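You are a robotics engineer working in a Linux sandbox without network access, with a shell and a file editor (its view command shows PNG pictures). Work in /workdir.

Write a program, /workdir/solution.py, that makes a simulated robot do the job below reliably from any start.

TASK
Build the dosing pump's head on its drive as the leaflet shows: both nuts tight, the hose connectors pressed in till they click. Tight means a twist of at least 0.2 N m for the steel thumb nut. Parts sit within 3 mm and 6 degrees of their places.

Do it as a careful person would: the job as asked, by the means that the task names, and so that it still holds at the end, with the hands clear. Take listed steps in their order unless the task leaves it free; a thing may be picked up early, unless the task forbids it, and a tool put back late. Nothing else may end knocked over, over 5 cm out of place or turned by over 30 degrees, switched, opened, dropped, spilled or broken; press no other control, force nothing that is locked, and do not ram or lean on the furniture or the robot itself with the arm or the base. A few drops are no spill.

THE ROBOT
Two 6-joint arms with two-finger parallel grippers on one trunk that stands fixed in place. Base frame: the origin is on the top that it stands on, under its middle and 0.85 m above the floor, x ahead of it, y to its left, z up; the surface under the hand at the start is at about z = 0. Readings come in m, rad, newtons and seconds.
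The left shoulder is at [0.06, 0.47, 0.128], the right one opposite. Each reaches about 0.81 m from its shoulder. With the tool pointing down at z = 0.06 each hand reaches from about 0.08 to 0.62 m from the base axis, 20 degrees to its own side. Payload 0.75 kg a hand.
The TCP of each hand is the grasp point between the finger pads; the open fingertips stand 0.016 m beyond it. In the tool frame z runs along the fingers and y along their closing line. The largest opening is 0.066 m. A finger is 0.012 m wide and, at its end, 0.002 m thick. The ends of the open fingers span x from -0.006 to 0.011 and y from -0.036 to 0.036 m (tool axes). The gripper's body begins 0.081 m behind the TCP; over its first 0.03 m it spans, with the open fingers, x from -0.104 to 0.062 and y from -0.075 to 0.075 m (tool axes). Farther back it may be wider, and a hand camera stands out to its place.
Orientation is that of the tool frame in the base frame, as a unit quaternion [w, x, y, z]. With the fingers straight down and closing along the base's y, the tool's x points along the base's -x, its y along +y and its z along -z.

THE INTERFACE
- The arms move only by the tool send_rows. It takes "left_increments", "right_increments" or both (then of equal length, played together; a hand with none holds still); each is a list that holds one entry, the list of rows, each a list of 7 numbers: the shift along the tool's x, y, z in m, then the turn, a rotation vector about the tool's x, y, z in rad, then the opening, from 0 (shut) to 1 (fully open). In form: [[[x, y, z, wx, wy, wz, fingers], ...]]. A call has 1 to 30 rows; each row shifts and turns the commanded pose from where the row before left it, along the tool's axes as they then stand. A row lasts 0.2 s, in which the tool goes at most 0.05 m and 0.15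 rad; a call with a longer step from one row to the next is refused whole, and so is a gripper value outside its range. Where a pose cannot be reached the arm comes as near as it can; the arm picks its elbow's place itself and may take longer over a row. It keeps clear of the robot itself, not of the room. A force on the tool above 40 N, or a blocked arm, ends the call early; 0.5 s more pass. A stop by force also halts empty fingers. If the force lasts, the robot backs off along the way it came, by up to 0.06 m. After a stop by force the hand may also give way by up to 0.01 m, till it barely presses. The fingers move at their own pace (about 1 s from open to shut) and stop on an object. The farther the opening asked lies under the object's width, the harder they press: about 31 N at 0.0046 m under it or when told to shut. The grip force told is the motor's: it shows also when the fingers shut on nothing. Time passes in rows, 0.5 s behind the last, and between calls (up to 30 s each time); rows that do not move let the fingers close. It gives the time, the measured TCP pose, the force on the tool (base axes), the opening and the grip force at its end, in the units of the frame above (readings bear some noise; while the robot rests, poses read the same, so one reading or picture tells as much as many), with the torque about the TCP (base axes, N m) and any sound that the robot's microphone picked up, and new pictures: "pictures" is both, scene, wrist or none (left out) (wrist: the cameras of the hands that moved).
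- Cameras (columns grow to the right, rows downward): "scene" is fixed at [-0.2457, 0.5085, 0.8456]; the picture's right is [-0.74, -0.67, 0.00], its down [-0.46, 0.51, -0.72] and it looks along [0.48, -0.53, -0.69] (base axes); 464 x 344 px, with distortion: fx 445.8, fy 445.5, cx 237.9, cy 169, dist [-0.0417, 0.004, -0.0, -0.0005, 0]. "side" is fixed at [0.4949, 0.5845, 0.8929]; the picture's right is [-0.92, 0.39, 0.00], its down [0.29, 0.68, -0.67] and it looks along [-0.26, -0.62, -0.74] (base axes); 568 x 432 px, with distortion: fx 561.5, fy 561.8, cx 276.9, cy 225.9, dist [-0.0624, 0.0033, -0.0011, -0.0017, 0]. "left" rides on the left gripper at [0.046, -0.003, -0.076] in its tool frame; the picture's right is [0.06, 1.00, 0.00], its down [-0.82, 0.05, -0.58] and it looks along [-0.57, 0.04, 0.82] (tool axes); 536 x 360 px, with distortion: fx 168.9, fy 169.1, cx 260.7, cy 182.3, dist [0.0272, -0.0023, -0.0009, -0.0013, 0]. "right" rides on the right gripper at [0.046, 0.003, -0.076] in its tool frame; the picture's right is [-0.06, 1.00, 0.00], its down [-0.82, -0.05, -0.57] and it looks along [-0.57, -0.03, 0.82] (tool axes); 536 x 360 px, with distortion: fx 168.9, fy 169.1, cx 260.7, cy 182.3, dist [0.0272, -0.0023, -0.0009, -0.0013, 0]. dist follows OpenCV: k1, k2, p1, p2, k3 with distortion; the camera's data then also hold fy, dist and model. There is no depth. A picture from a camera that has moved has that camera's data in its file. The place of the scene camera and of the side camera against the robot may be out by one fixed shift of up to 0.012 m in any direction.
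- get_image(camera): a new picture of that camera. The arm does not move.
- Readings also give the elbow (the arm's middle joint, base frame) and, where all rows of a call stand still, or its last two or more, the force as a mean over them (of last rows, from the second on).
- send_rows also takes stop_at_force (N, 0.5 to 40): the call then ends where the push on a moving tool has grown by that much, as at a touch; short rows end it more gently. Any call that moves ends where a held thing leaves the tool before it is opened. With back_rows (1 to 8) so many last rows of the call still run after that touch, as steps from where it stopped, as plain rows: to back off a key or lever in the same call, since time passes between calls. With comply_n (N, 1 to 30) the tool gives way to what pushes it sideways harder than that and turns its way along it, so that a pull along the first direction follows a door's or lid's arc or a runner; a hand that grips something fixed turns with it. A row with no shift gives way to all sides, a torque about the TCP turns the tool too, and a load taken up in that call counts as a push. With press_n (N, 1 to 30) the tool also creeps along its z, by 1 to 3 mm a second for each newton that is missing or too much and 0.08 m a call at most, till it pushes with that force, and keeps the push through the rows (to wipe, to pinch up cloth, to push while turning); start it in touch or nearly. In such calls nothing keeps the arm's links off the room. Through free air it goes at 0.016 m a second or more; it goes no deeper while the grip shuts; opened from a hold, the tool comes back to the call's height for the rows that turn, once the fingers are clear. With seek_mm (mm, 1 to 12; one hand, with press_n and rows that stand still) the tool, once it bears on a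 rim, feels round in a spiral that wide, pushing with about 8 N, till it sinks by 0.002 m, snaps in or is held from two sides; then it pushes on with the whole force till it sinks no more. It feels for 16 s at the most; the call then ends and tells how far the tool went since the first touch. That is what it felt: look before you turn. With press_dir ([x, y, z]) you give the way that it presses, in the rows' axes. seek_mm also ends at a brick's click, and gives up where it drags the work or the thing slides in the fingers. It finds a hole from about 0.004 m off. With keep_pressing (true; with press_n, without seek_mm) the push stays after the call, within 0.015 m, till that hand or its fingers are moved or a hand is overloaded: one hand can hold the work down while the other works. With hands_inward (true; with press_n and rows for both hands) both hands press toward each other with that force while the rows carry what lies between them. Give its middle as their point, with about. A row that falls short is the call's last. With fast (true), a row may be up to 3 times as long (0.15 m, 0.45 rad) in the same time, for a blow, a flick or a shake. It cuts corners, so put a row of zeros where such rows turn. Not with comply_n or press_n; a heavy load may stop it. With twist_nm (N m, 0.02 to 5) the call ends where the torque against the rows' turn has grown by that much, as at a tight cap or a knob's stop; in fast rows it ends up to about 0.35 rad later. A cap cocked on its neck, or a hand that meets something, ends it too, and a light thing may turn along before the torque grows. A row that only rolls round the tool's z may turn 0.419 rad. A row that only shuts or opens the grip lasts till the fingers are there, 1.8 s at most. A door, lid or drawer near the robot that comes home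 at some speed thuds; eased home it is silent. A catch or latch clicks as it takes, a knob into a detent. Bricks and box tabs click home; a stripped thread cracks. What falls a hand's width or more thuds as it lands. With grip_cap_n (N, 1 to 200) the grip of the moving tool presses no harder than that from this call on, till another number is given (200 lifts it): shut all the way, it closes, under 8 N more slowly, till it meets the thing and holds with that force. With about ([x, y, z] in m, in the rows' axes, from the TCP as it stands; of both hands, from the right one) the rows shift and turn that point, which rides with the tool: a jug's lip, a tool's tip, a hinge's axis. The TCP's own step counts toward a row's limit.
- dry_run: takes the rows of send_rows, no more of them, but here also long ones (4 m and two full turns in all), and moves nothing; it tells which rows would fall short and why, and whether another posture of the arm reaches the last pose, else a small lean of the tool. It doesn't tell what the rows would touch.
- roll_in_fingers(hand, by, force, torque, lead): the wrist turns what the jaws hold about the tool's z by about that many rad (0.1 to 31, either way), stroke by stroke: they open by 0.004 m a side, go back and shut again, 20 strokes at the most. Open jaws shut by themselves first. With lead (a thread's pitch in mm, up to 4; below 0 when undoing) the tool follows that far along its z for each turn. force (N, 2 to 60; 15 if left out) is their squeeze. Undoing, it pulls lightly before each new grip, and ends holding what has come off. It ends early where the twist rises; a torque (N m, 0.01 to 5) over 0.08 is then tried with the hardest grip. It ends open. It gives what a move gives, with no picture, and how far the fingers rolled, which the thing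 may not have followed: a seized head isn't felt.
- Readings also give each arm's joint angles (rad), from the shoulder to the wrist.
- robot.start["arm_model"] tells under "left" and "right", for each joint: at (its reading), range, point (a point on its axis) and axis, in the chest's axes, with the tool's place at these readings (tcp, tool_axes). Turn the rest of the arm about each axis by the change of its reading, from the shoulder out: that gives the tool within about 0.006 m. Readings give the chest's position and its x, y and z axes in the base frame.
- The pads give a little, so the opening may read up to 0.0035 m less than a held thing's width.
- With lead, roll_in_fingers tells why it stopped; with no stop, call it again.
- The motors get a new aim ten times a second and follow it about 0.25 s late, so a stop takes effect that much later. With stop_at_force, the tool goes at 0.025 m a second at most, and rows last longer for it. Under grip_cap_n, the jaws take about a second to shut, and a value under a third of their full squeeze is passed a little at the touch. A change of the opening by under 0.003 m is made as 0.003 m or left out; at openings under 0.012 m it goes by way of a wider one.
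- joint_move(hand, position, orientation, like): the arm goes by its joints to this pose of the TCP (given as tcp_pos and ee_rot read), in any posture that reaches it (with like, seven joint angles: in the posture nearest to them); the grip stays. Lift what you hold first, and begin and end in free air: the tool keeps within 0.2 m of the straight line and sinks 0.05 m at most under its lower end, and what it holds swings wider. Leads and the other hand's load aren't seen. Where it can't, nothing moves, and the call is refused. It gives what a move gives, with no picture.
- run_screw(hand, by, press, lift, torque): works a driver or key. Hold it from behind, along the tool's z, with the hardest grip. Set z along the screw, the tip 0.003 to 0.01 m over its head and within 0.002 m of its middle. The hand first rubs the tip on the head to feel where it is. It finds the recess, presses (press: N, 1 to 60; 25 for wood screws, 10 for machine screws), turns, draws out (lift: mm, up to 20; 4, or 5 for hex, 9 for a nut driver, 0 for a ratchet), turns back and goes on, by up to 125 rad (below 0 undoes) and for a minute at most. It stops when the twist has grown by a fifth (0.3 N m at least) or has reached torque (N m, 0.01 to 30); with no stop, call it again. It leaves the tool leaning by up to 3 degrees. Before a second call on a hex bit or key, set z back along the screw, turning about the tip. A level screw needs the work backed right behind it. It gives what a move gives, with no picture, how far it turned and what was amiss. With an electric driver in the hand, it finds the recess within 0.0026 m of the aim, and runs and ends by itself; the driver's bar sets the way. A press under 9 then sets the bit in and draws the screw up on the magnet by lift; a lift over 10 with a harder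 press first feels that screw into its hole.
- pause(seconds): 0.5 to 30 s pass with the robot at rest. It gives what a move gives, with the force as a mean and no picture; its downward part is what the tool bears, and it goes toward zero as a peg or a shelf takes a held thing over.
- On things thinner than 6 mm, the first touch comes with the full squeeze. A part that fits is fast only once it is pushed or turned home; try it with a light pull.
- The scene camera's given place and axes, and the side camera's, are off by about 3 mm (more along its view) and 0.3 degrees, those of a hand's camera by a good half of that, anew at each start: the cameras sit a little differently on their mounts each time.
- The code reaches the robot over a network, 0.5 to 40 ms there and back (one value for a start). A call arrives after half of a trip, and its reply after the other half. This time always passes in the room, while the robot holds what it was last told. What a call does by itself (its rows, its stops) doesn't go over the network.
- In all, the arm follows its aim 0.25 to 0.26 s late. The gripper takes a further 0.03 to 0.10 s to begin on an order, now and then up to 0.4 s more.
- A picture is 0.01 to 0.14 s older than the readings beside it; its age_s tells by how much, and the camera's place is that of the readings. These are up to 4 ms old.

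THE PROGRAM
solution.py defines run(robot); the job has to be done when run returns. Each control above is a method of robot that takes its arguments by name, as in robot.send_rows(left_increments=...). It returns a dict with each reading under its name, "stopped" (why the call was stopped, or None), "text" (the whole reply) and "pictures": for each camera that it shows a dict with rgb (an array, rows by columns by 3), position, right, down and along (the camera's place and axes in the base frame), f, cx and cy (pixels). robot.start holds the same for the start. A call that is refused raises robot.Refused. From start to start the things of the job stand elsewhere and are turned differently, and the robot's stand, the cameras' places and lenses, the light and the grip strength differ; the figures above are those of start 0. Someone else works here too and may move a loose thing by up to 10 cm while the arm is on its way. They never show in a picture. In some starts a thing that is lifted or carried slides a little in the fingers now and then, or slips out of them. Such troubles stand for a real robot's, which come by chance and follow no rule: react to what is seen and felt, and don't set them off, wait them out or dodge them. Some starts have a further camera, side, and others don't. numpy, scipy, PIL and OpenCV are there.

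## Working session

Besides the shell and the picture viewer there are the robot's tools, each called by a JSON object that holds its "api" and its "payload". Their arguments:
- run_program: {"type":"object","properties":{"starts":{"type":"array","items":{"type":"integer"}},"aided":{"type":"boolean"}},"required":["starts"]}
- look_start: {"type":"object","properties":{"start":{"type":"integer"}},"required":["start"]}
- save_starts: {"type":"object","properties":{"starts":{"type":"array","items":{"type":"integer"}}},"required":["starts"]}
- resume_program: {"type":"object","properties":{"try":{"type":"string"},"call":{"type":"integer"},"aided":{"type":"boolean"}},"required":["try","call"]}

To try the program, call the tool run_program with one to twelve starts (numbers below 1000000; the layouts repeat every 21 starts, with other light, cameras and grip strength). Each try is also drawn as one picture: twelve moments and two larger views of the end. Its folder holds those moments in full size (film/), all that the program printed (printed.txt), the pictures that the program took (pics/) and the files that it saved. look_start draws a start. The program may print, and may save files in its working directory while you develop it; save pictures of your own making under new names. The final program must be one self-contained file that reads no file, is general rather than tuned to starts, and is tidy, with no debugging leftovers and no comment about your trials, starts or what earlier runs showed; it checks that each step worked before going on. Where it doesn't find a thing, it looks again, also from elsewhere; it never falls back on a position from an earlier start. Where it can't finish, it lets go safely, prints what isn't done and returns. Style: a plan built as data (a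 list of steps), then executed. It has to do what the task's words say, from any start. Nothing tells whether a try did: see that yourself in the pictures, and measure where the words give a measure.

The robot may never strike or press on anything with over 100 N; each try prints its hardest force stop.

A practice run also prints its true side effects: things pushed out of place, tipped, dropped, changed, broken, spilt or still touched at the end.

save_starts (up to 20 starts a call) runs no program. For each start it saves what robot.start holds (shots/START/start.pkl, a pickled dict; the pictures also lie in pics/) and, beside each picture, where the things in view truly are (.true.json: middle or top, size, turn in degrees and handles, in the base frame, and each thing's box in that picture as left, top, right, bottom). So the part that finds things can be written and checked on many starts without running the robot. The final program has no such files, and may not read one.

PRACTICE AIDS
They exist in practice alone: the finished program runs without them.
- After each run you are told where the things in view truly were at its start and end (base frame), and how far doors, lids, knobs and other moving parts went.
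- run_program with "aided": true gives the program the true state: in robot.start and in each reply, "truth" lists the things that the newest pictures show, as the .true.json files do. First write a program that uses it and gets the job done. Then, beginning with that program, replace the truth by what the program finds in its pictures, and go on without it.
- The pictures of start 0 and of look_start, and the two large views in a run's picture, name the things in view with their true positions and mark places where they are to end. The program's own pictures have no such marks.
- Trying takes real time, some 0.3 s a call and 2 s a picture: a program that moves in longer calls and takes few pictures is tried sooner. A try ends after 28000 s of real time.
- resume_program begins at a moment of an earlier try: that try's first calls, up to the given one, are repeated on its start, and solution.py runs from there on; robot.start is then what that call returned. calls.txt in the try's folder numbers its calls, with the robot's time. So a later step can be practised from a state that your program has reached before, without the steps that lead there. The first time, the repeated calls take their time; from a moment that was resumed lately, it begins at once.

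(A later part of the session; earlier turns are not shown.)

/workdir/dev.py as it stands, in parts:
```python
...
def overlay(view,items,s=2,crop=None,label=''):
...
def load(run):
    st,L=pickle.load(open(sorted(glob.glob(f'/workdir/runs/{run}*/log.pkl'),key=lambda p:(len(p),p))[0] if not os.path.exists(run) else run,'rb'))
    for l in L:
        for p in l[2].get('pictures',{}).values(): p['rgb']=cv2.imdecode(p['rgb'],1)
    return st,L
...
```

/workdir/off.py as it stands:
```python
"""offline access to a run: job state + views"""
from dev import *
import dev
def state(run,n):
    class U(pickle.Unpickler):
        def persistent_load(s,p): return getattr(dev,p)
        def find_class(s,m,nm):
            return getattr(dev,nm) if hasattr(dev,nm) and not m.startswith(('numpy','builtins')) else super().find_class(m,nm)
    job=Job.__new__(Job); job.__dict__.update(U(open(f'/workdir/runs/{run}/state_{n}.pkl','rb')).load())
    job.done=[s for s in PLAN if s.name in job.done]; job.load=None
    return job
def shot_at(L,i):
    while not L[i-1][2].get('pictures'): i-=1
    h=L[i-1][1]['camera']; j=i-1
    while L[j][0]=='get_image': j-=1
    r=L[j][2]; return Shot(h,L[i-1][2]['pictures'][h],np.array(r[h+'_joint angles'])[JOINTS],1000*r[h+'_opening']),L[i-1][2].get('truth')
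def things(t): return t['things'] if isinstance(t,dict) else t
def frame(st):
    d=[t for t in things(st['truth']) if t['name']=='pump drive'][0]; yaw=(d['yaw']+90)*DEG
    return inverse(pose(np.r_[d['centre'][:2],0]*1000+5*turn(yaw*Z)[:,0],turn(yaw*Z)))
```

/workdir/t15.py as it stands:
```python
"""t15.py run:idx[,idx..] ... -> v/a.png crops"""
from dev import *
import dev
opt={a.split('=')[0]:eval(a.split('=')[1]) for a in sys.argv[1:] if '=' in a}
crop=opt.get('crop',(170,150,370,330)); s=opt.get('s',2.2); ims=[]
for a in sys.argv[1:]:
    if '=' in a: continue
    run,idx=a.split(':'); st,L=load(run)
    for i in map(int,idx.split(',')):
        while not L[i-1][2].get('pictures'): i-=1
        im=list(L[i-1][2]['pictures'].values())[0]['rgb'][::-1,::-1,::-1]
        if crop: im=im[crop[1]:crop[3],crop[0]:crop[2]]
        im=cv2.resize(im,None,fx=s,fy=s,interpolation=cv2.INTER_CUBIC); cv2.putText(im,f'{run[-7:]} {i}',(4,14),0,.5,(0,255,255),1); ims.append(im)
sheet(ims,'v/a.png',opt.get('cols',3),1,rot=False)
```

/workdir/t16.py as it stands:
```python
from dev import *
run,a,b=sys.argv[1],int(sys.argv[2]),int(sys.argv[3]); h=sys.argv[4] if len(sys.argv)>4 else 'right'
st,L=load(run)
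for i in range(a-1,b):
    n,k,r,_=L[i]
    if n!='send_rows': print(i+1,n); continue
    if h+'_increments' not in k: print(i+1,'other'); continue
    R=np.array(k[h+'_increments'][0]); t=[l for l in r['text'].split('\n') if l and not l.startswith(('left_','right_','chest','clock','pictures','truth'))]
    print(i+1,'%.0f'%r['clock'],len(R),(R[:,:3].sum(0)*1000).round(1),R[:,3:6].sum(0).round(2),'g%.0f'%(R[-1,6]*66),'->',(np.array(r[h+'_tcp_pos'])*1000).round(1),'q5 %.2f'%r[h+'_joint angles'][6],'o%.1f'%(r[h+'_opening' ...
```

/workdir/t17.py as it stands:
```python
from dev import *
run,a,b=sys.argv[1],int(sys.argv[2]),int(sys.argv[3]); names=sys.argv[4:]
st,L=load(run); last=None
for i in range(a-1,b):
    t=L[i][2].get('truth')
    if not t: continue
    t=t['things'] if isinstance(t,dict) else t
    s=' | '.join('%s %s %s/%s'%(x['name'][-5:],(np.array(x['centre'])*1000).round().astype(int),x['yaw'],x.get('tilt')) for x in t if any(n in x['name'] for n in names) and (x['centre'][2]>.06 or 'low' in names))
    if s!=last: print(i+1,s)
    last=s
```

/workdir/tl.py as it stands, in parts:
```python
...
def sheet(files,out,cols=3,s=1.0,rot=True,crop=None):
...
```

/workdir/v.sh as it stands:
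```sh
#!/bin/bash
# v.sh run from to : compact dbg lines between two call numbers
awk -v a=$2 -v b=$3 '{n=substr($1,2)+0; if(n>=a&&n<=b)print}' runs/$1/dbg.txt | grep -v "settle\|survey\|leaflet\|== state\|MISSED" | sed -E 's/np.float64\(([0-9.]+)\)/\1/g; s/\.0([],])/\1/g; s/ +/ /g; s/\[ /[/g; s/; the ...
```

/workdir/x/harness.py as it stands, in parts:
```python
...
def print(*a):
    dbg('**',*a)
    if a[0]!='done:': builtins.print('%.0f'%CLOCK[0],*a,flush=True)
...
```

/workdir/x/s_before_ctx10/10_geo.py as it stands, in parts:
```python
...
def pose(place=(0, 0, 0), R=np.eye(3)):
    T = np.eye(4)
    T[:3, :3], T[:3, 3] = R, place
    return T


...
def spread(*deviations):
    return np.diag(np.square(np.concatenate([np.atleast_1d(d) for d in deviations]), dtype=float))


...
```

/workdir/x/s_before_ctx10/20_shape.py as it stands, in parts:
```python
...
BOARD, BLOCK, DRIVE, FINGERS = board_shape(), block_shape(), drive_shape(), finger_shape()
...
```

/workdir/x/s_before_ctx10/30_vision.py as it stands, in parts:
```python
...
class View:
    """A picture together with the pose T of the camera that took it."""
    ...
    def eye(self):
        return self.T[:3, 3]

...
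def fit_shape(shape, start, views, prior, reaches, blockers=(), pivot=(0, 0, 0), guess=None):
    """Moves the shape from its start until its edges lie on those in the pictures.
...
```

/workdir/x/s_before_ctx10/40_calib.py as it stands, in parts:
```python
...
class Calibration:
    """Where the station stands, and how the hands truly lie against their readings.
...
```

```bash
cd /workdir; grep -n "\*\*\|survey\|drive\|settle" runs/029_start74/dbg.txt | cut -c1-220; ./v.sh 029_start74 190 400
```

```text
2:[33 32] settle right 1137 1137 1137 1137 1137 1138 1037 1137 1137 1137
3:[33 32] settle left 373 373 373 373 338
4:[33 32] drive holder 0.92/298 [ 0.1 -0.   0. ] 0.0
5:[33 32] survey 0.83 1.0 0.69 0.81 0.69 0.84 0.91 0.86 0.78 0.87 0.92 0.8 0.84 0.85 0.82 []
33:[68 84] ** done: rotor on the shaft
53:[94 106] ** done: roller 1 on its pin
70:[116 126] ** done: roller 2 on its pin
89:[173 148] ** done: roller 3 on its pin
110:[199 174] ** done: roller 4 on its pin
129:[223 196] ** done: disc on the pins
140:[233 209] ** setback: the right arm was stopped (stopped in row 7 (right hand): the held thing left the tool; the commanded pose is now the measured one)
141:[266 246] settle right 1935 1931 1934 1936 1936 1933 1934 1933 1933 1933
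142:[266 246] settle left 559 559 558 559 558
143:[266 246] drive holder 0.92/306 [ 0.1 -0.1  0. ] -0.0
144:[266 246] survey 0.76 0.77 0.81 0.83 0.84 0.75 0.86 0.94 0.73 0.73 0.86 0.79 0.91 0.83 0.82 []
172:[293 303] ** setback: the cassette does not sit in its place
173:[326 336] settle right 1429 1428 1429 1429 1429 1429 1429 1428 1429 1429
174:[326 336] settle left 634 634 634 635 634
175:[326 336] drive holder 0.16/233 [-0.1 -0.1  0. ] -0.0
176:[326 336] ** setback: the drive is not where it was
177:[358 399] settle right 1413 1413 1413 1411 1412 1410 1412 1410 1412 1412
178:[358 399] settle left 523 523 522 522 522
179:[358 399] drive holder 0.30/241 [ 1.1 -0.3 -0. ] -0.0
180:[358 399] ** setback: the drive is not where it was
181:[358 399] ** given up: the drive is not where it was
182:[358 399] ** not done: cassette on the studs
183:[358 399] ** not done: cover on the studs
184:[358 399] ** not done: nut 1 on its stud
185:[358 399] ** not done: nut 1 tight
186:[358 399] ** not done: nut 2 on its stud
187:[358 399] ** not done: nut 2 tight
188:[358 399] ** not done: connector 1 pressed in
189:[358 399] ** not done: connector 2 pressed in
[190 168] load 0.77 h0.72/79 fit 0.76/32 [0.1 0.1 -0.1] [0. 2.1 -0. ] at [0.7 -19.6 118.4] TRUE-est [-1.3 -0.3 -0.4] tilt 4/1
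[192 169] load 0.73 h0.72/77 fit 0.72/32 [-0.1 0.1 -0.1] [0.1 2.1 -0. ] at [1.1 -20.5 117.1] TRUE-est [-0.7 -0.4 -0.1] tilt 4/0
[194 170] load 0.75 h0.72/50 fit 0.77/29 [-0.2 -0. -0.1] [0.1 1.5 -0. ] at [1.8 -20.1 107.5] TRUE-est [-0.4 -0.8 -0.5] tilt 4/1
[194 170] tap (0, 0) sunk 5.97 off [0.1 0.3] [1.7, 1.4, 3.7]
[196 171] load 0.71 h0.73/49 fit 0.80/27 [-0.2 -0. -0.1] [0.2 1.8 -0.1] at [1.6 -20.2 101.9] TRUE-est [-0.2 -0.7 0.1] tilt 5/0
[199 174] on pin 10 0.0
[199 174] rotor h0.73/211 4.02
[199 174] ** done: roller 4 on its pin
[199 174] == route disc on the pins [111.2 -271.5 10.9] [('right', 2.5, [0, 0, 101], 0)] dry 46
[201 179] refit 0.87 0.96/104 0.52/105 0.50/106 0.47/105 [0.1 0.5 0. ] [-0.3 -0.2 0. ]
[203 180] refit 0.49 0.94/103 [0.1 -0.1 0.2] [-0.3 -0.3 -0.2]
[203 180] grip miss [-0.3 -1.5 -1. ] [-0.5 -0.1 -0.3] TRUE-est [-2.6 -1. -0.2] tilt 14/14
[205 182] refit 0.5 0.93/106 [0.1 -0. 0.4] [0. -0. -0.]
[205 182] grip miss [-0.3 -0.2 1.1] [-0. -0.2 -0.2] TRUE-est [-2.7 -0.9 -0.6] tilt 14/14
[206 183] gripped 54.9 28.4
[208 184] load 0.77 fit 0.82/96 [0.3 0.3 -0.2] [-0.1 0.5 0.1] at [112.4 -270.3 41.7] TRUE-est [-1.7 -1.7 -0.7] tilt 14/14
[210 188] load 0.81 h0.68/34 fit 0.79/99 [-0.3 0.1 0.1] [0.3 0.6 0.1] at [-2.2 -0. 127.8] TRUE-est [-0.8 0. 0.2] tilt 1/1
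[212 190] load 0.81 h0.69/41 fit 0.78/99 [-0.1 0.1 -0. ] [0.2 0.7 -0.1] at [1.9 -0.9 117.7] TRUE-est [-0.9 -0. 0.3] tilt 1/0
[214 191] load 0.81 h0.71/43 fit 0.81/99 [-0.2 0.1 0. ] [0.1 0.8 0.1] at [-1.2 1.1 116.7] TRUE-est [-0.9 -0.1 0.3] tilt 2/1
[216 192] load 0.81 h0.71/37 fit 0.80/99 [-0.1 0.1 -0. ] [0.3 0.7 0.1] at [0.3 -0.5 117.6] TRUE-est [-0.2 -0.4 0.4] tilt 1/0
[218 193] load 0.8 h0.58/30 fit 0.80/99 [-0. 0. -0.] [-0.2 0.6 -0.1] at [0.1 -0.5 106.3] TRUE-est [-0.1 -0.4 -0.3] tilt 2/1
[218 193] tap (0, 0) sunk 7.14 off [0.1 -0.5] [0.6, 2.4, 5]
[220 194] load 0.81 h0.65/26 fit 0.75/83 [-0. 0.1 -0. ] [-0.2 0.5 -0.1] at [0.2 -0.5 102.5] TRUE-est [-0.2 0.6 -0.5] tilt 1/0
[223 196] on seat disc 0.85/86@100.7 0.84/86@101.1 0.30/104@106.0 0.22/105@111.2 [0.2 0.4 100.7] 0.08
[223 196] rotor h0.77/124 3.62
[223 196] ** done: disc on the pins
[223 196] == route cassette on the studs [34.6 200.1 8.4] [('right', 5.1, [0, 0, 70], 35)] dry 46
[225 201] refit 0.96 0.84/152 [0.1 -0.3 -0. ] [-0.3 -0. 0.1]
[227 203] refit 1.0 0.63/122 [-0.1 -0.2 -0.1] [-0.1 -0.1 0.1]
[227 203] grip miss [1.2 0.8 2.2] [0.3 -0. 0.4] TRUE-est [0.8 -0.1 0.3] tilt 0/0
[229 204] refit 0.97 0.68/118 [-0.1 0. 0. ] [0. 0.1 0.1]
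[229 204] grip miss [0. 0.3 0.5] [0.3 0.1 -0. ] TRUE-est [0.8 -0.1 0.2] tilt 0/0
[230 205] gripped 11.6 28.0
[232 206] load 1.0 fit 0.69/115 [0.5 0. 0.2] [0.1 0.4 -0.1] at [36.5 196.4 33.1] TRUE-est [0.1 -0.3 -0.6] tilt 1/1
[233 209] !! stopped in row 7 (right hand): the held thing left the tool
[233 209] ** setback: the right arm was stopped (stopped in row 7 (right hand): the held thing left the tool
[266 246] drive h0.92/306
[266 246] on seat cassette 0.13/461@72.2 0.13/448@75.0 0.14/452@76.4 0.13/446@83.3 0.13/454@84.5 [-0.2 0.2 76.4] 0.88
[266 246] on seat connector 0.11/106@29.5 0.13/105@31.0 0.06/104@35.8 [-94.8 -235.5 31. ] 0.06
[266 246] on seat connector 0.05/102@29.0 0.09/102@32.5 0.09/103@36.6 [-95.1 -279.6 32.5] 0.05
[266 246] found 0.0 cassette 0.86@[74, 194, 8]/0
[266 246] found 0.0 cover 0.86@[-134, 196, 8]/0
[266 246] found 0.0 connector 0.94@[-130, -227, 15]/90 0.81@[-59, -363, 7]/90
[266 246] found 0.0 nut 0.88@[-103, -307, 16]/0 0.87@[-133, 116, 15]/0
[266 246] == route cassette on the studs [74.4 194.1 8.2] [('left', 5.2, [0, 0, 70], 35)] dry 46
[269 284] refit 0.71 0.83/157 [0. -1.5 0.4] [0.1 0.1 -0.2]
[271 285] refit 0.68 0.61/116 [-0.1 0.3 0.1] [-0.3 -0.3 0. ]
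[271 285] grip miss [0.5 -1.5 1.6] [-0.7 -0.7 -0.5] TRUE-est [1.3 0.1 -0.2] tilt 0/0
[273 286] refit 0.61 0.61/112 [0.4 -0.3 0.4] [0. -0.1 -0.1]
[273 286] grip miss [0.2 -0.7 1.6] [-0.2 -0.1 -0.1] TRUE-est [0.9 0.4 -0.6] tilt 0/0
[275 288] refit 0.65 0.64/110 [-0. 0.1 -0.1] [-0. -0. 0.1]
[275 288] grip miss [0.3 -0.1 0.8] [-0.1 0.1 0.3] TRUE-est [1. 0.3 -0.6] tilt 0/0
[276 288] gripped 11.6 27.4
[278 290] load 0.83 fit 0.57/107 [0.6 0.2 -0.1] [-0.2 0.5 0. ] at [72.1 195.6 31.2] TRUE-est [1.5 -0.1 1.3] tilt 0/1
[280 293] load 0.99 h0.00/0 fit 0.64/105 [0.4 0.2 -0.1] [-0. 0. -0.2] at [-1. -1. 152.6] TRUE-est [-0.6 0.8 -2. ] tilt 1/1
[282 295] load 0.7 h0.52/21 fit 0.62/103 [0.4 0.2 -0.2] [0.3 0.1 -0.1] at [5.7 2.4 127. ] TRUE-est [-0.2 -1.2 -0.6] tilt 1/1
[284 296] load 0.7 h0.55/20 fit 0.59/104 [0.2 0.2 0.2] [0.8 -0.1 0.1] at [5.5 0.8 126.9] TRUE-est [0.2 -0.7 -0.5] tilt 1/1
[286 297] load 0.81 h0.49/16 fit 0.60/103 [0.4 0.2 -0.1] [0.8 0.2 -0. ] at [-0.3 -0.9 127. ] TRUE-est [-0.6 -1. -1.5] tilt 0/1
[288 298] load 0.82 h0.72/18 fit 0.62/103 [0.6 0.1 -0.4] [0.4 0.2 -0.1] at [-0.7 1. 114.3] TRUE-est [-0.3 -0.9 -0.7] tilt 0/0
[288 298] tap (0, 0) sunk 11.75 off [-0.7 1. ] [12.9, -18.6, 0.8]
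[290 300] load 0.82 h0.93/21 fit 0.63/91 [0.3 0.1 -0.2] [0.4 0.2 0.2] at [-0.8 0.5 70.2] TRUE-est [0. -0.4 0.4] tilt 0/1
[293 303] on seat cassette 0.90/114@72.6 0.90/113@72.8 0.25/117@79.2 0.25/119@81.3 0.16/123@84.3 [0.5 -0.1 72.8] 0.23
[293 303] ** setback: the cassette does not sit in its place
[326 336] drive h0.16/233
[326 336] ** setback: the drive is not where it was
[358 399] drive h0.30/241
[358 399] ** setback: the drive is not where it was
[358 399] ** given up: the drive is not where it was
[358 399] ** not done: cassette on the studs
[358 399] ** not done: cover on the studs
[358 399] ** not done: nut 1 on its stud
[358 399] ** not done: nut 1 tight
[358 399] ** not done: nut 2 on its stud
[358 399] ** not done: nut 2 tight
[358 399] ** not done: connector 1 pressed in
[358 399] ** not done: connector 2 pressed in
```

```bash
cd /workdir; python3 t17.py 029_start74 286 360 cassette drive low; python3 t15.py 029_start74:293,308,310,312,314,316 crop=None s=.95 cols=3
```

```text
286 drive [317 -78  67] -91.0/0 | sette [313 -80 155] -91.0/0
287 drive [317 -78  67] -91.0/0 | sette [313 -78 143] -91.0/0
289 drive [317 -78  67] -91.0/0 | sette [313 -78 100] -91.0/0Traceback (most recent call last):
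  File "/workdir/t17.py", line 5, in <module>
    t=L[i][2].get('truth')
      ~^^^
IndexError: list index out of range
```

View /workdir/v/a.png

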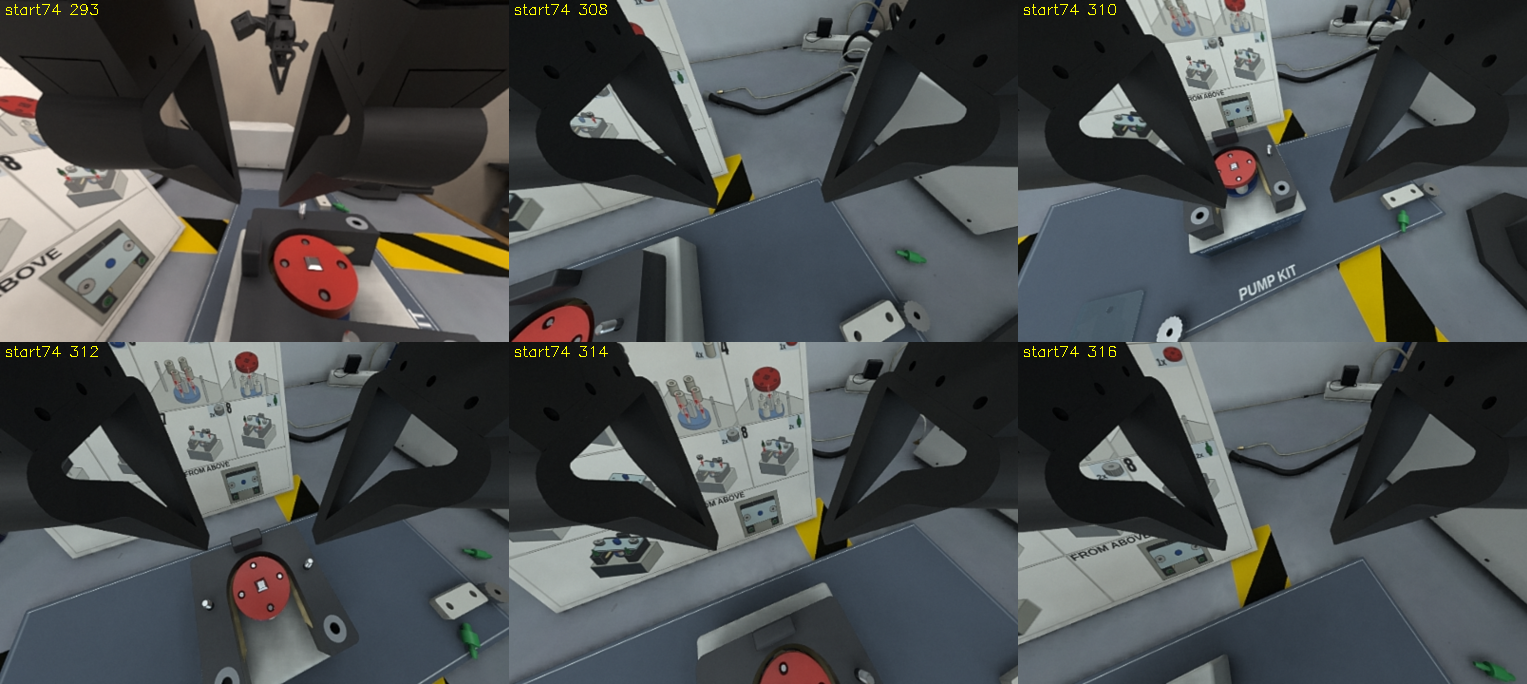

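```bash
cd /workdir; grep -n "survey\|drive\|settle\|station" runs/029_start54/dbg.txt | cut -c1-220; ./v.sh 029_start54 30 160 190
```

```text
1:[1 0] station 0.74 [311.1 -58.2   7.2] ['right']
2:[33 33] settle right 1009 1008 1008 1005 1009 1008 1008 1008 1008 1008
3:[33 33] settle left 360 377 377 377 376
4:[33 33] drive holder 0.92/245 [-0.1 -0.  -0. ] 0.1
5:[33 33] survey 0.86 0.77 0.7 0.89 0.8 0.74 0.83 0.83 0.67 0.82 0.91 0.82 0.69 0.74 0.78 ['right']
62:[109 134] settle right 1113 1112 1112 1111 1112 1112 1112 1112 1112 1112
63:[109 134] settle left 264 369 327 269 368
64:[109 134] drive holder 0.89/313 [ 0.  -0.   0.1] -0.0
65:[109 134] survey 0.8 0.75 0.86 0.83 0.83 0.69 0.87 0.88 0.73 0.76 0.7 0.94 0.86 0.83 0.85 ['right']
87:[176 207] settle right 1456 1460 1460 1460 1460 1460 1460 1458 1460 1460
88:[176 207] settle left 668 668 666 667 666
89:[176 207] drive holder 0.91/263 [0.1 0.  0. ] 0.1
90:[176 207] survey 0.7 0.77 0.77 0.88 0.72 0.81 0.82 0.82 0.73 0.95 0.95 0.98 0.8 0.82 0.81 ['right']
169:[327 350] settle right 1590 1596 1588 1590 1588 1588 1588 1590 1590 1590
170:[327 350] settle left 709 708 673 673 708
171:[327 350] drive holder 0.90/231 [0.3 0.1 0.1] 0.0
172:[327 350] survey 0.83 0.79 0.65 0.86 0.81 0.7 0.82 0.78 0.65 0.81 0.95 0.75 0.49 0.76 0.74 ['right']
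[33 33] drive h0.92/245
[33 33] on seat rotor 0.08/229@75.5 0.08/235@79.2 0.09/242@83.3 0.09/248@87.4 0.09/248@91.2 [-0.1 -0.5 75.5] 0.21
[33 33] on seat connector 0.00/81@28.3 0.03/105@32.8 0.05/106@36.2 [-95. -235.4 36.2] 0.03
[33 33] on seat connector 0.01/52@28.4 0.07/66@33.0 0.09/66@35.5 [-94.9 -279.3 35.5] 0.04
[33 33] found 0.0 cassette 0.90@[74, 178, 7]/0
[33 33] found 0.0 cover 0.93@[-136, 210, 8]/0
[33 33] found 0.0 rotor 0.83@[70, -138, 13]/0
[33 33] found 0.0 disc 0.98@[77, -249, 12]/0
[33 33] found 0.0 connector 0.92@[-101, -179, 14]/90 0.80@[-123, -324, 7]/90
[33 33] found 0.0 roller 0.97@[148, -116, 8]/0 0.97@[-3, -261, 16]/0 0.93@[163, -295, 8]/0 0.80@[145, -54, 9]/0
[33 33] found 0.0 nut 0.89@[-141, 84, 16]/0 0.84@[18, -373, 8]/0
[33 33] TILT hose connector [-122.7 -326.3 8. ] 103 89.95
[33 33] == route rotor on the shaft [70. -138.2 12.6] [('right', 4.2, [0, 0, 75], 0)] dry 0
[35 67] refit 0.98 0.79/97 0.52/97 0.53/97 0.33/98 [-0.5 -4.3 0.4] [0.2 -0.2 3.1]
[37 68] refit 1.0 0.69/98 [0. -0.3 -0.1] [-0.2 -0.2 -0.9]
[37 68] grip miss [1.9 0.5 0.7] [-0.3 -0.2 -0.6] TRUE-est [0.4 4.3 -0.3] tilt 0/0
[39 69] refit 1.0 0.68/102 [0.1 0.1 -0. ] [-0.2 -0.1 0.5]
[39 69] grip miss [-0.1 -0.2 -0.8] [-0.1 -0.2 0.4] TRUE-est [0.3 4.2 -0.3] tilt 0/0
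[40 71] gripped 54.6 32.7
[42 72] load 1.0 fit 0.33/101 [-0.4 0.3 0.1] [0.3 1.4 -0.9] at [69.2 -141.4 40.9] TRUE-est [-1.3 3.5 -0.3] tilt 0/2
[42 72] slid 0.35 [-0. 0.2 -1.2] 4 TRUE-est [-1.5 3.3 -1.5] tilt 0/4
[44 76] load 0.68 h0.56/67 fit 0.41/100 [-0.3 0.4 -0.1] [0.7 0.3 0.4] at [-3.1 3.3 125. ] TRUE-est [-1.1 1.4 -0.4] tilt 0/2
[44 76] slid 0.40 [-0.1 0.3 -0.7] 1 TRUE-est [-1.1 1.4 -1. ] tilt 0/3
[46 77] load 0.63 h0.54/69 fit 0.42/100 [-0.1 0.4 -0. ] [0.7 1. 0.4] at [-0.7 -0.7 116.7] TRUE-est [-1.5 2.5 -0.1] tilt 2/1
[46 77] slid 0.41 [-0. 0.3 0.6] 2 TRUE-est [-1.6 2.4 0.6] tilt 2/2
[48 78] load 0.61 h0.52/68 fit 0.44/100 [-0.1 0.4 0.1] [0.7 1. 0.3] at [-0.8 -0.7 116. ] TRUE-est [-1.2 1.7 0.6] tilt 2/0
[48 78] slid 0.44 [-0.1 0.3 0.6] 2 TRUE-est [-1.4 1.6 1.1] tilt 2/1
[50 79] load 0.67 h0.55/64 fit 0.39/100 [-0.3 0.4 -0.1] [0.7 0.2 0.3] at [0.5 1.6 119.8] TRUE-est [-1.5 1.8 -0.2] tilt 3/1
[50 79] slid 0.37 [-0.2 0.2 -0.4] 4 TRUE-est [-2. 1.3 -0.5] tilt 3/3
[52 81] load 0.64 h0.57/76 fit 0.40/99 [0.2 0.2 -0.2] [0.6 -0.3 -2.2] at [1.4 -2.4 105.6] TRUE-est [-0.4 2.6 -0. ] tilt 3/0
[52 81] slid 0.42 [0.3 0. 0.4] 4 TRUE-est [-1.1 2.1 0.6] tilt 3/4
[52 81] tap (0, 0) sunk 7.8 off [1.4 -2.4] [1.2, 1.5, 2.7]
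[54 82] load 0.65 h0.56/75 fit 0.37/99 [-0.1 0.1 -0.2] [0.1 -0.5 -2. ] at [1.6 -2.4 112.7] TRUE-est [-0.6 2.7 -0.1] tilt 3/1
[54 82] slid 0.42 [0. 0.3 4.2] -3 TRUE-est [-0.2 3. 4.3] tilt 3/3
[56 84] load 0.61 h0.49/70 fit 0.34/99 [0.2 0.1 -0.1] [-0.1 -0.4 -0.8] at [0.5 -1.1 118.1] TRUE-est [-0.6 3.4 0.5] tilt 3/0
[56 84] slid 0.36 [-0.2 0.2 4.3] -2 TRUE-est [-0.6 3.2 4.9] tilt 3/2
[58 85] load 0.62 h0.50/71 fit 0.34/100 [0.2 0. -0. ] [-0.2 -0.3 -1. ] at [-0.9 0.7 117.9] TRUE-est [-1.3 3.4 0.7] tilt 3/0
[58 85] slid 0.43 [-0.2 0.4 4. ] 1 TRUE-est [-1. 2.4 4.7] tilt 3/2
[60 86] load 0.64 h0.55/72 fit 0.31/99 [0.2 0.1 -0.2] [-0. -0.8 -0.8] at [-0.2 -0.3 116.7] TRUE-est [-0.8 2.5 -0.1] tilt 3/0
[60 86] slid 0.40 [-0.2 0.5 4.4] -2 TRUE-est [-0.4 2. 4.5] tilt 3/2
[62 88] load 0.59 h0.49/73 fit 0.30/99 [-0. 0.1 -0.2] [-0.2 -0.5 -0.8] at [0.3 -0.2 112.2] TRUE-est [-1.4 3.4 0.4] tilt 3/1
[62 88] slid 0.37 [-0.4 0.4 2.5] 3 TRUE-est [-1.6 2. 3.1] tilt 3/4
[62 88] tap (0, 0) sunk 1.21 off [0.3 -0.2] [-2.3, -2.6, 8.2]
[64 89] load 0.65 h0.53/68 fit 0.34/100 [0.1 0. -0. ] [-0.2 -0.4 -1.1] at [1. 0.2 121.5] TRUE-est [-1.1 3.1 0.1] tilt 3/0
[64 89] slid 0.39 [-0.1 0.3 -0.2] 7 TRUE-est [-1.7 1.2 -0. ] tilt 3/8
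[66 90] load 0.65 h0.54/68 fit 0.33/100 [0. 0.1 -0.1] [-0.1 -0.8 -0.9] at [1.4 0.1 117.4] TRUE-est [-0.5 3.2 0.2] tilt 3/1
[66 90] slid 0.47 [-0.3 0.6 3.2] 1 TRUE-est [-0.1 2. 3.5] tilt 3/2
[68 91] load 0.65 h0.55/69 fit 0.55/100 [0.1 0.3 0. ] [-0.4 -0.8 0.2] at [0.2 0.5 116.4] TRUE-est [-0.3 0.9 3.2] tilt 3/1
[68 91] slid 0.56 [-0. 0.4 1.2] -3 TRUE-est [0. 1.1 4.4] tilt 3/3
[70 93] load 0.65 h0.55/75 fit 0.56/100 [0.1 0.3 0.1] [-0.4 -0.8 0. ] at [0.9 -1.2 105.5] TRUE-est [0.1 1.3 3.1] tilt 3/0
[70 93] tap (0.7, 0) sunk 7.94 off [0.9 -1.2] [-2.5, -4.4, -0.1]
[72 95] load 0.51 h0.29/79 fit 0.51/79 [0.2 0.1 0. ] [0. -0.6 0.7] at [1.2 -3.5 74.5] TRUE-est [-0.1 3.4 5.2] tilt 3/1
[72 95] slid 0.51 [-0.1 0.1 0.9] -2 TRUE-est [-0.1 3.3 6. ] tilt 3/1
[75 98] on seat rotor 0.31/92@75.3 0.28/93@79.3 0.22/94@83.4 0.17/95@87.6 0.12/95@91.2 [-0.5 0.2 75.3] 0.39
[75 98] ** setback: the rotor does not sit in its place
[109 134] drive h0.89/313
[109 134] on seat rotor 0.68/231@75.5 0.69/229@76.4 0.64/229@77.4 0.41/234@84.4 0.31/233@90.5 [-0.7 -0. 76.4] 0.93
[109 134] on seat connector 0.00/83@28.3 0.05/104@33.4 0.09/104@36.6 [-94.7 -235.4 36.6] 0.1
[109 134] on seat connector 0.01/80@28.3 0.06/105@33.8 0.14/107@36.9 [-95.2 -279.8 36.9] 0.17
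[109 134] found 0.0 cassette 0.92@[74, 178, 8]/0
[109 134] found 0.0 cover 0.91@[-136, 210, 8]/0
[109 134] found 0.0 disc 0.98@[77, -249, 13]/0
[109 134] found 0.0 connector 0.90@[-102, -179, 15]/90 0.84@[-123, -327, 9]/104
[109 134] found 0.0 roller 0.96@[-3, -261, 17]/0 0.94@[148, -116, 9]/0 0.92@[164, -295, 9]/0 0.85@[145, -54, 8]/0
[109 134] found 0.0 nut 0.89@[-141, 84, 16]/0 0.84@[18, -373, 8]/0
[130 134] == route roller 1 on its pin [-3.1 -261.2 16.8] [('right', 2.7, [20, 0, 88], 0)] dry 21
[133 163] refit 0.99 0.92/45 [0.7 0.2 0.1] [-0.1 -0. 0. ]
[135 164] refit 1.0 0.88/45 [-0.5 -0. -0. ] [-0.1 -0.2 0. ]
[135 164] grip miss [0.6 -1.1 -1.1] [-0.2 0. -0. ] TRUE-est [0. 0. 0.1] tilt 0/0
[137 166] refit 0.98 0.87/45 [0.5 -0. 0.2] [-0. -0.1 0. ]
[137 166] grip miss [-0.1 0.6 0.5] [-0.2 -0. -0. ] TRUE-est [-0.4 0.1 -0.2] tilt 0/0
[138 166] gripped 13.8 32.7
[140 168] load 0.85 fit 0.21/32 [0. 0. 0.] [0. 0.2 0. ] at [-3.2 -261.9 45.9] TRUE-est [0.3 1.9 0.1] tilt 1/0
[140 168] slid 0.27 [-0.1 -0.1 -0.3] 5 TRUE-est [0.1 1.9 -0.2] tilt 1/5
[140 168] ** setback: the roller does not lie in the fingers as it should
```

```bash
cd /workdir; cat > t28.py <<'E'
from off import *
st,L=load('029_start54'); cal=Calibration(st); ims=[]
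pics=[st['pictures']['right']]+[l[2]['pictures']['right'] for l in L[:33] if 'right' in l[2].get('pictures',{})]
for p in pics:
    view=View(p,cal.mounts['right']); fit=fit_shape(FINGERS,np.eye(4),[view],spread([2]*3,[1e-5]*3),(6,4,2.5,1.5))
    f2=max((fit_shape(FINGERS,np.eye(4),[view],spread([2]*3,[1e-5]*3),(6,4,2.5,1.5),guess=pose(g)) for g in product((-2.5,0,2.5),repeat=3)),key=lambda f:f.score)
    print('%.2f'%fit.score,fit.T[:3,3],'%.2f'%f2.score,f2.T[:3,3]); ims.append(overlay(view,[(FINGERS,fit.T)],2)[150:600,250:820])
sheet(ims[:2],'v/a.png',2,1,rot=False)
E
python3 t28.py; grep -h station runs/02[5-9]*/dbg.txt | awk '{print $4,$NF}' | tr '\n' ' '
```

```text
0.53 [1.58 1.35 0.51] 1.00 [ 3.04  2.6  -3.01]
0.40 [-0.04  0.47  0.64] 0.86 [ 2.99  2.59 -2.93]
0.35 [-0.24  0.44  0.08] 0.86 [ 2.97  2.58 -2.73]
0.38 [0.04 0.52 0.28] 0.65 [ 3.01  2.59 -2.69]
0.33 [0.13 0.47 0.6 ] 0.86 [ 3.14  2.58 -2.97]
0.38 [0.55 0.79 1.11] 0.96 [ 3.02  2.64 -2.92]
0.55 [1.27 1.1  1.27] 0.85 [ 3.02  2.61 -2.98]
0.43 [0.63 0.82 1.19] 0.87 [ 2.97  2.6  -2.72]
0.58 [1.2  1.04 1.51] 0.95 [ 2.99  2.59 -2.84]
0.36 [-0.38  0.36  0.07] 0.76 [ 3.06  2.6  -2.73]
0.29 [-0.1   0.58 -0.21] 0.84 [ 2.94  2.63 -2.55]
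0.92 [] 0.76 [] 0.85 [] 0.7 [] 0.79 [] 0.77 [] 0.69 [] 0.81 [] 0.74 [] 0.72 [] 0.83 [] 0.84 [] 0.8 [] 0.82 [] 0.76 [] 0.76 [] 0.68 [] 0.81 [] 0.83 [] 0.74 ['right'] 0.83 [] 0.67 [] 0.82 [] 0.9 [] 0.77 [] 0.8 [] 0.8 [] 0.77 [] 
```

View /workdir/v/a.png

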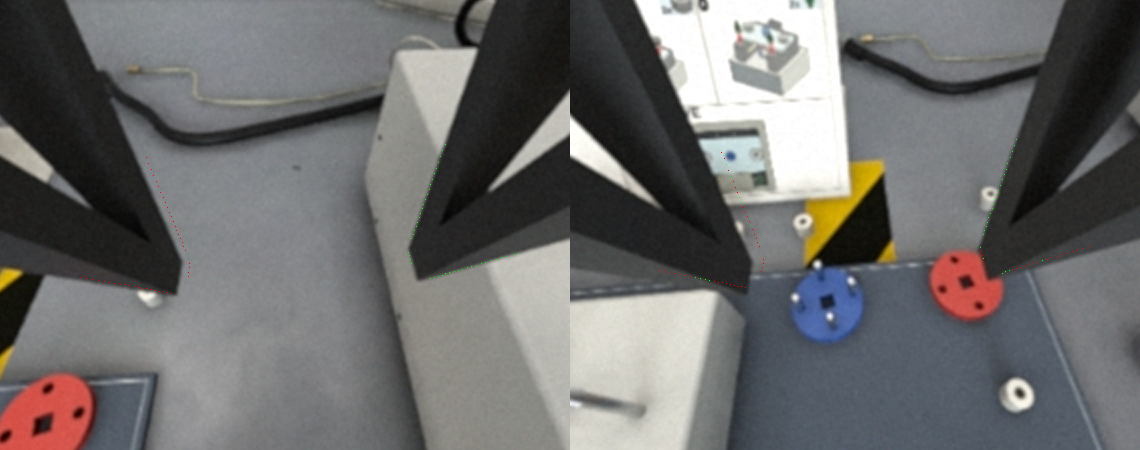

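```bash
cd /workdir; t(){ grep -n "setback" runs/$1/dbg.txt | cut -c1-120; }; t 029_start52; t 029_start55; t 029_start77; t 029_start62; ./v.sh 029_start52 176 192 180 | tail -12; echo; grep -B7 "come down" runs/029_start55/dbg.txt | cut -c1-200
```

```text
136:[176 194] ** setback: the cassette does not lie in the fingers as it should
344:[1131 664] ** setback: the right hand has come down on something
357:[1314 750] ** setback: the right hand has come down on something
331:[475 421] ** setback: the cover does not go onto its seat
118:[182 187] ** setback: the disc is not where it was
[176 194] load 0.99 fit 0.15/111 [-0. 0. 0.2] [0.4 0.5 -0.5] at [-24.2 249.2 30.2] TRUE-est [-0.4 -0.7 -0.6] tilt 1/2
[176 194] slid 0.41 [1.4 0.2 1.4] 1 TRUE-est [0.8 0.1 0.9] tilt 1/3
[176 194] ** setback: the cassette does not lie in the fingers as it should

[979 644] == state 13 call 979 cpu 77
[1124 644] == route connector 2 pressed in [-159.9  -81.2    6.7] [('right', np.float64(5.9), [-10.0, -190.0, 15.0], 0), ('right', np.float64(7.4), [-95.0, -235.0, 28.0], 42), ('right', np.float64(3.9
[1126 660]    refit 1.0 0.92/42 0.61/39 [ 0.3 -0.1  0. ] [0.  0.  0.1]
[1128 662]    refit 0.9 0.80/48 [-0.1 -0.6  0.1] [0.  0.  0.1]
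[1128 662]    grip miss [-3.3 -1.  -3.7] [-0.1  0.3  0.3] TRUE-est [-0.4  0.9  0.2] tilt 91/90
[1130 663]    refit 0.82 0.95/46 [ 0.1 -0.4 -0.1] [ 0.3  0.1 -0.2]
[1130 663]    grip miss [-3.2 -1.8 -3.8] [0.1 0.4 0.3] TRUE-est [-0.4  1.3  0.3] tilt 91/90
[1131 664] ** setback: the right hand has come down on something
--
[1167 706] on seat connector 0.02/76@117.5 0.01/96@121.2 0.01/93@125.4 [-52.   46.  117.5] 0.01
[1167 706] on seat connector 0.07/104@30.0 0.11/104@32.5 0.09/104@35.4 [ -94.8 -235.5   32.5] 0.08
[1167 706] on seat connector 0.01/104@28.6 0.14/103@33.8 0.16/103@35.9 [ -95.3 -279.6   35.9] 0.15
[1167 706] found 0.0 connector 0.89@[-160, -81, 7]/90
[1167 706] == state 13 call 1167 cpu 127
[1311 706] == route connector 2 pressed in [-159.5  -80.6    6.7] [('right', np.float64(7.7), [-10.0, -190.0, 15.0], 0), ('right', np.float64(8.1), [-95.0, -235.0, 28.0], 48), ('right', np.float64(3.9
[1313 749]    refit 0.53 0.96/42 0.57/42 [ 4.   0.9 -0. ] [0.  0.  0.1]
[1314 750] ** setback: the right hand has come down on something
```

```bash
cd /workdir; awk '/== route cover/{p=1} p{print} /cover does not go/{exit}' runs/029_start77/dbg.txt | sed -E 's/np.float64\(([0-9.]+)\)/\1/g; s/ +/ /g; s/\[ /[/g' | grep -v "slid" | cut -c1-190 | awk 'NR<22 || /tap/' 
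```

```text
[341 321] == route cover on the studs [-110.4 251. 7.9] [('right', 3.2, [0.0, 0.0, 109.0], 22)] dry 87
[344 332] refit 0.11 0.46/75 [-0.9 1.6 0.2] [0.1 -0.2 0.5]
[346 334] refit 0.08 0.25/84 [0.3 -0.1 -0. ] [-0. 0.1 -0.2]
[346 334] grip miss [-3.2 -0.8 1. ] [0.1 0.1 0.1] TRUE-est [-0.6 -3.7 0.1] tilt 0/0
[348 335] refit 0.25 0.36/78 [0.7 0.4 0.3] [0.6 0.2 -0.7]
[348 335] grip miss [2.2 1.8 1.1] [0.2 -0.1 0.1] TRUE-est [-0.6 -3.7 0.1] tilt 0/0
[350 336] refit 0.2 0.24/83 [0.3 0.1 0.2] [-0. 0.1 -0.1]
[350 336] grip miss [-1.8 0.9 0.6] [0.2 -0.2 0.1] TRUE-est [-0.6 -3.7 0.1] tilt 0/0
[351 337] gripped 17.5 32.9
[353 339] load 0.55 fit 0.45/63 [-0.4 0.1 -0.1] [0.2 -0.8 0.3] at [-108.4 251.7 38. ] TRUE-est [-1.4 -3.7 -0.8] tilt 0/1
[355 343] load 0.81 holder 0.85/83 [0.1 -0. 0.1] 0.1 fit 0.33/63 [-0.1 0.1 -0. ] [0.3 0.3 0.1] at [3.1 0. 132.3] TRUE-est [-1.1 -3. 1.9] tilt 1/0
[357 345] load 0.89 holder 0.93/79 [0. 0. 0.1] 0.0 fit 0.33/62 [0.1 0.1 -0.1] [0.4 -0.2 0. ] at [-1.3 2. 132. ] TRUE-est [-0.6 -3.8 3.2] tilt 1/1
[359 346] load 0.81 holder 0.83/84 [0. -0. 0.] -0.0 fit 0.36/63 [0.1 0.1 -0.1] [0.1 -0. -0.2] at [0.6 -0.6 132. ] TRUE-est [-0.7 -3.4 3.2] tilt 1/0
[361 347] load 0.9 holder 0.93/80 [0. 0. 0.] -0.0 fit 0.32/63 [-0. 0.1 -0. ] [0.3 0.2 -0.1] at [-1. 1.6 129.8] TRUE-est [-1. -3.6 2.4] tilt 1/0
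[363 348] load 0.82 holder 0.85/86 [0. -0. 0.] 0.1 fit 0.37/63 [0. -0.1 -0. ] [0. -0.5 -0.4] at [1.1 2. 123.4] TRUE-est [-1. -3.7 2.8] tilt 0/1
[363 348] tap (0, 0) sunk 2.61 off [1.1 2. ] [1.9, 3.8, 10.6]
[365 350] load 0.85 holder 0.88/82 [0. 0. 0.] 0.0 fit 0.36/63 [0.1 0.1 -0.1] [0.5 0.6 0.2] at [2.1 0.5 131.5] TRUE-est [-0.9 -3.5 2.7] tilt 0/1
[367 351] load 0.82 holder 0.76/95 [0.1 0.1 -0. ] 0.1 fit 0.41/63 [-0.3 0.1 0.3] [-0.3 0.4 0.8] at [-1.4 -1.7 128.8] TRUE-est [-0.8 -3.2 2.4] tilt 1/1
[369 352] load 0.87 holder 0.90/78 [0.1 0. 0.1] 0.1 fit 0.38/63 [-0. 0.1 -0.1] [0.3 -1.1 -0.3] at [-0.2 3.5 132.7] TRUE-est [-0.5 -4.2 3.6] tilt 0/2
[371 353] load 0.82 holder 0.82/86 [0. 0. 0.] 0.1 fit 0.38/61 [0.3 0. -0.2] [0.5 0.4 0.2] at [1. -3. 131.6] TRUE-est [-0. -2.3 2.6] tilt 2/1
[373 355] load 0.87 holder 0.89/83 [0. 0. 0.1] 0.0 fit 0.42/56 [-0.1 -0. 0. ] [0.5 0.4 0.3] at [1. 3. 120.1] TRUE-est [-1. -4. 3.1] tilt 1/0
[373 355] tap (0, 0) sunk 5.88 off [1. 3.] [1.7, 1.4, 3.5]
[379 359] tap (0.7, 0) sunk 2.74 off [1.4 1.4] [1.9, 0.7, 9.0]
[389 365] tap (-0.7, 0) sunk 2.53 off [0.8 0.5] [3.1, 2.4, 10.7]
[399 372] tap (0, 0.7) sunk 2.61 off [0.7 1.4] [1.0, 1.9, 8.1]
[405 376] tap (0, -0.7) sunk 2.85 off [1.2 1.4] [0.0, -0.9, 8.6]
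[413 381] tap (1, 1) sunk 2.88 off [1.2 1.6] [2.8, 0.0, 9.8]
[423 387] tap (-1, -1) sunk 2.51 off [0.6 0.8] [1.4, 2.1, 10.7]
[429 391] tap (1, -1) sunk 2.91 off [1.5 1.1] [1.6, 0.7, 10.4]
[439 397] tap (-1, 1) sunk 2.89 off [0.5 3. ] [2.5, 2.4, 9.1]
[445 401] tap (1.8, 0) sunk 2.95 off [2.9 2.1] [1.3, 2.8, 12.0]
[455 408] tap (-1.8, 0) sunk 2.61 off [-1.1 0.3] [7.1, 6.5, 3.5]
[463 413] tap (0, 1.8) sunk 2.75 off [0.8 1.7] [-0.2, -0.2, 6.3]
[473 420] tap (0, -1.8) sunk 2.61 off [1.2 0.3] [3.1, 1.5, 10.9]
```

```bash
cd /workdir; python3 t16.py 029_start55 1124 1133 right | cut -c1-170; python3 t16.py 029_start55 1311 1316 right | cut -c1-170; python3 t15.py 029_start55:1130,1313 029_start52:173,176 029_start77:344,353 crop=None s=.95 cols=3; ./v.sh 029_start52 165 175 180
```

```text
1124 dry_run
1125 660 28 [ 75.2  64.9 122.2] [-0.08 -0.12 -2.84] g44 -> [ 172.  -179.6   50.5] q5 -2.18 o44.2 F [-0.8, -1.4, 3.8] T [-0.16, 0.11, -0.02] right joints allow a turn abou
1126 get_image
1127 662 5 [ 4.6  1.  31.4] [-0.    0.    0.02] g44 -> [ 177.3 -178.2   23.2] q5 -2.17 o44.2 F [-1.1, -0.1, 11.5] T [-0.41, 0.0, -0.03] right joints allow a turn about th
1128 get_image
1129 663 2 [-5.1 -1.6  2.5] [ 0.   -0.01 -0.01] g44 -> [ 177.4 -177.9   23.1] q5 -2.16 o44.9 F [1.3, -2.1, 21.6] T [-0.73, -0.22, -0.06] right joints allow a turn about t
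1130 get_image
1131 664 2 [-2.5  0.8  2.7] [ 0. -0. -0.] g44 -> [ 177.3 -178.    23.3] q5 -2.17 o45.2 F [2.8, -2.0, 27.6] T [-0.85, -0.33, -0.09] right joints allow a turn about the too
1132 664 1 [ 6.9 -2.9 -8.8] [0.02 0.02 0.01] g44 -> [ 177.3 -178.1   23.3] q5 -2.17 o44.5 F [0.8, -1.1, 9.1] T [-0.44, -0.07, -0.03] right joints allow a turn about the t
1133 665 1 [0. 0. 0.] [0. 0. 0.] g44 -> [ 177.2 -178.    23.3] q5 -2.17 o44.5 F [1.2, -1.3, 10.1] T [-0.47, -0.05, -0.06] right joints allow a turn about the tool's z of:
1311 dry_run
1312 749 25 [-31.6 -25.4 144.8] [ 0.34 -0.01 -3.04] g44 -> [ 171.7 -179.    48.4] q5 -2.15 o43.9 F [2.0, 2.6, 2.4] T [-0.22, 0.15, -0.06] right joints allow a turn about 
1313 get_image
1314 750 5 [ 4.8  0.6 30.5] [ 0.01 -0.01  0.01] g44 -> [ 175.4 -177.1   22.9] q5 -2.18 o44.9 F [-3.1, -1.9, 23.7] T [-0.8, -0.23, -0.13] right joints allow a turn about t
1315 751 1 [ 1.7 -4.9 -9.3] [0.01 0.01 0.  ] g44 -> [ 175.4 -177.3   22.9] q5 -2.17 o44.5 F [-2.6, -5.8, 4.7] T [0.04, -0.25, -0.05] right joints allow a turn about the t
1316 752 1 [0. 0. 0.] [ 0. -0.  0.] g44 -> [ 175.5 -177.2   23. ] q5 -2.17 o44.2 F [-1.9, -4.3, 2.3] T [0.0, -0.13, -0.02] right joints allow a turn about the tool's z of
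[165 188] refit 0.72 0.30/87 [-0.3 0.1 -0.1] [-0.3 -0.1 0.1]
[165 188] grip miss [-2. 2. 2.7] [0.4 -0.2 -0.1] TRUE-est [-0.5 -0.2 0.1] tilt 0/0
[167 188] refit 0.68 0.54/112 [-0.1 0.6 -0.1] [0.1 0. 0.2]
[167 188] grip miss [-0.3 -0.5 -3.1] [-0.2 0.3 0.3] TRUE-est [-0.4 -0.7 0.1] tilt 0/0
[169 190] refit 0.74 0.38/93 [-0.3 -0.1 -0.3] [-0.1 0.1 0.4]
[169 190] grip miss [-1.3 1.8 2.9] [0.4 -0.1 0.1] TRUE-est [-0.1 -0.6 0.4] tilt 0/0
[171 190] refit 0.66 0.43/110 [-0.8 0.3 -0.3] [-0. 0.2 0. ]
[171 190] grip miss [1.4 -1.1 -1.8] [-0.1 0.2 0.3] TRUE-est [0.6 -0.9 0.7] tilt 0/0
[173 191] refit 0.72 0.41/94 [0.5 -0.2 0.2] [-0.2 0.2 -0.2]
[173 191] grip miss [1.2 2.1 3.2] [-0.1 0.1 -0.4] TRUE-est [0. -0.8 0.5] tilt 0/1
[174 192] gripped 11.7 32.6
```

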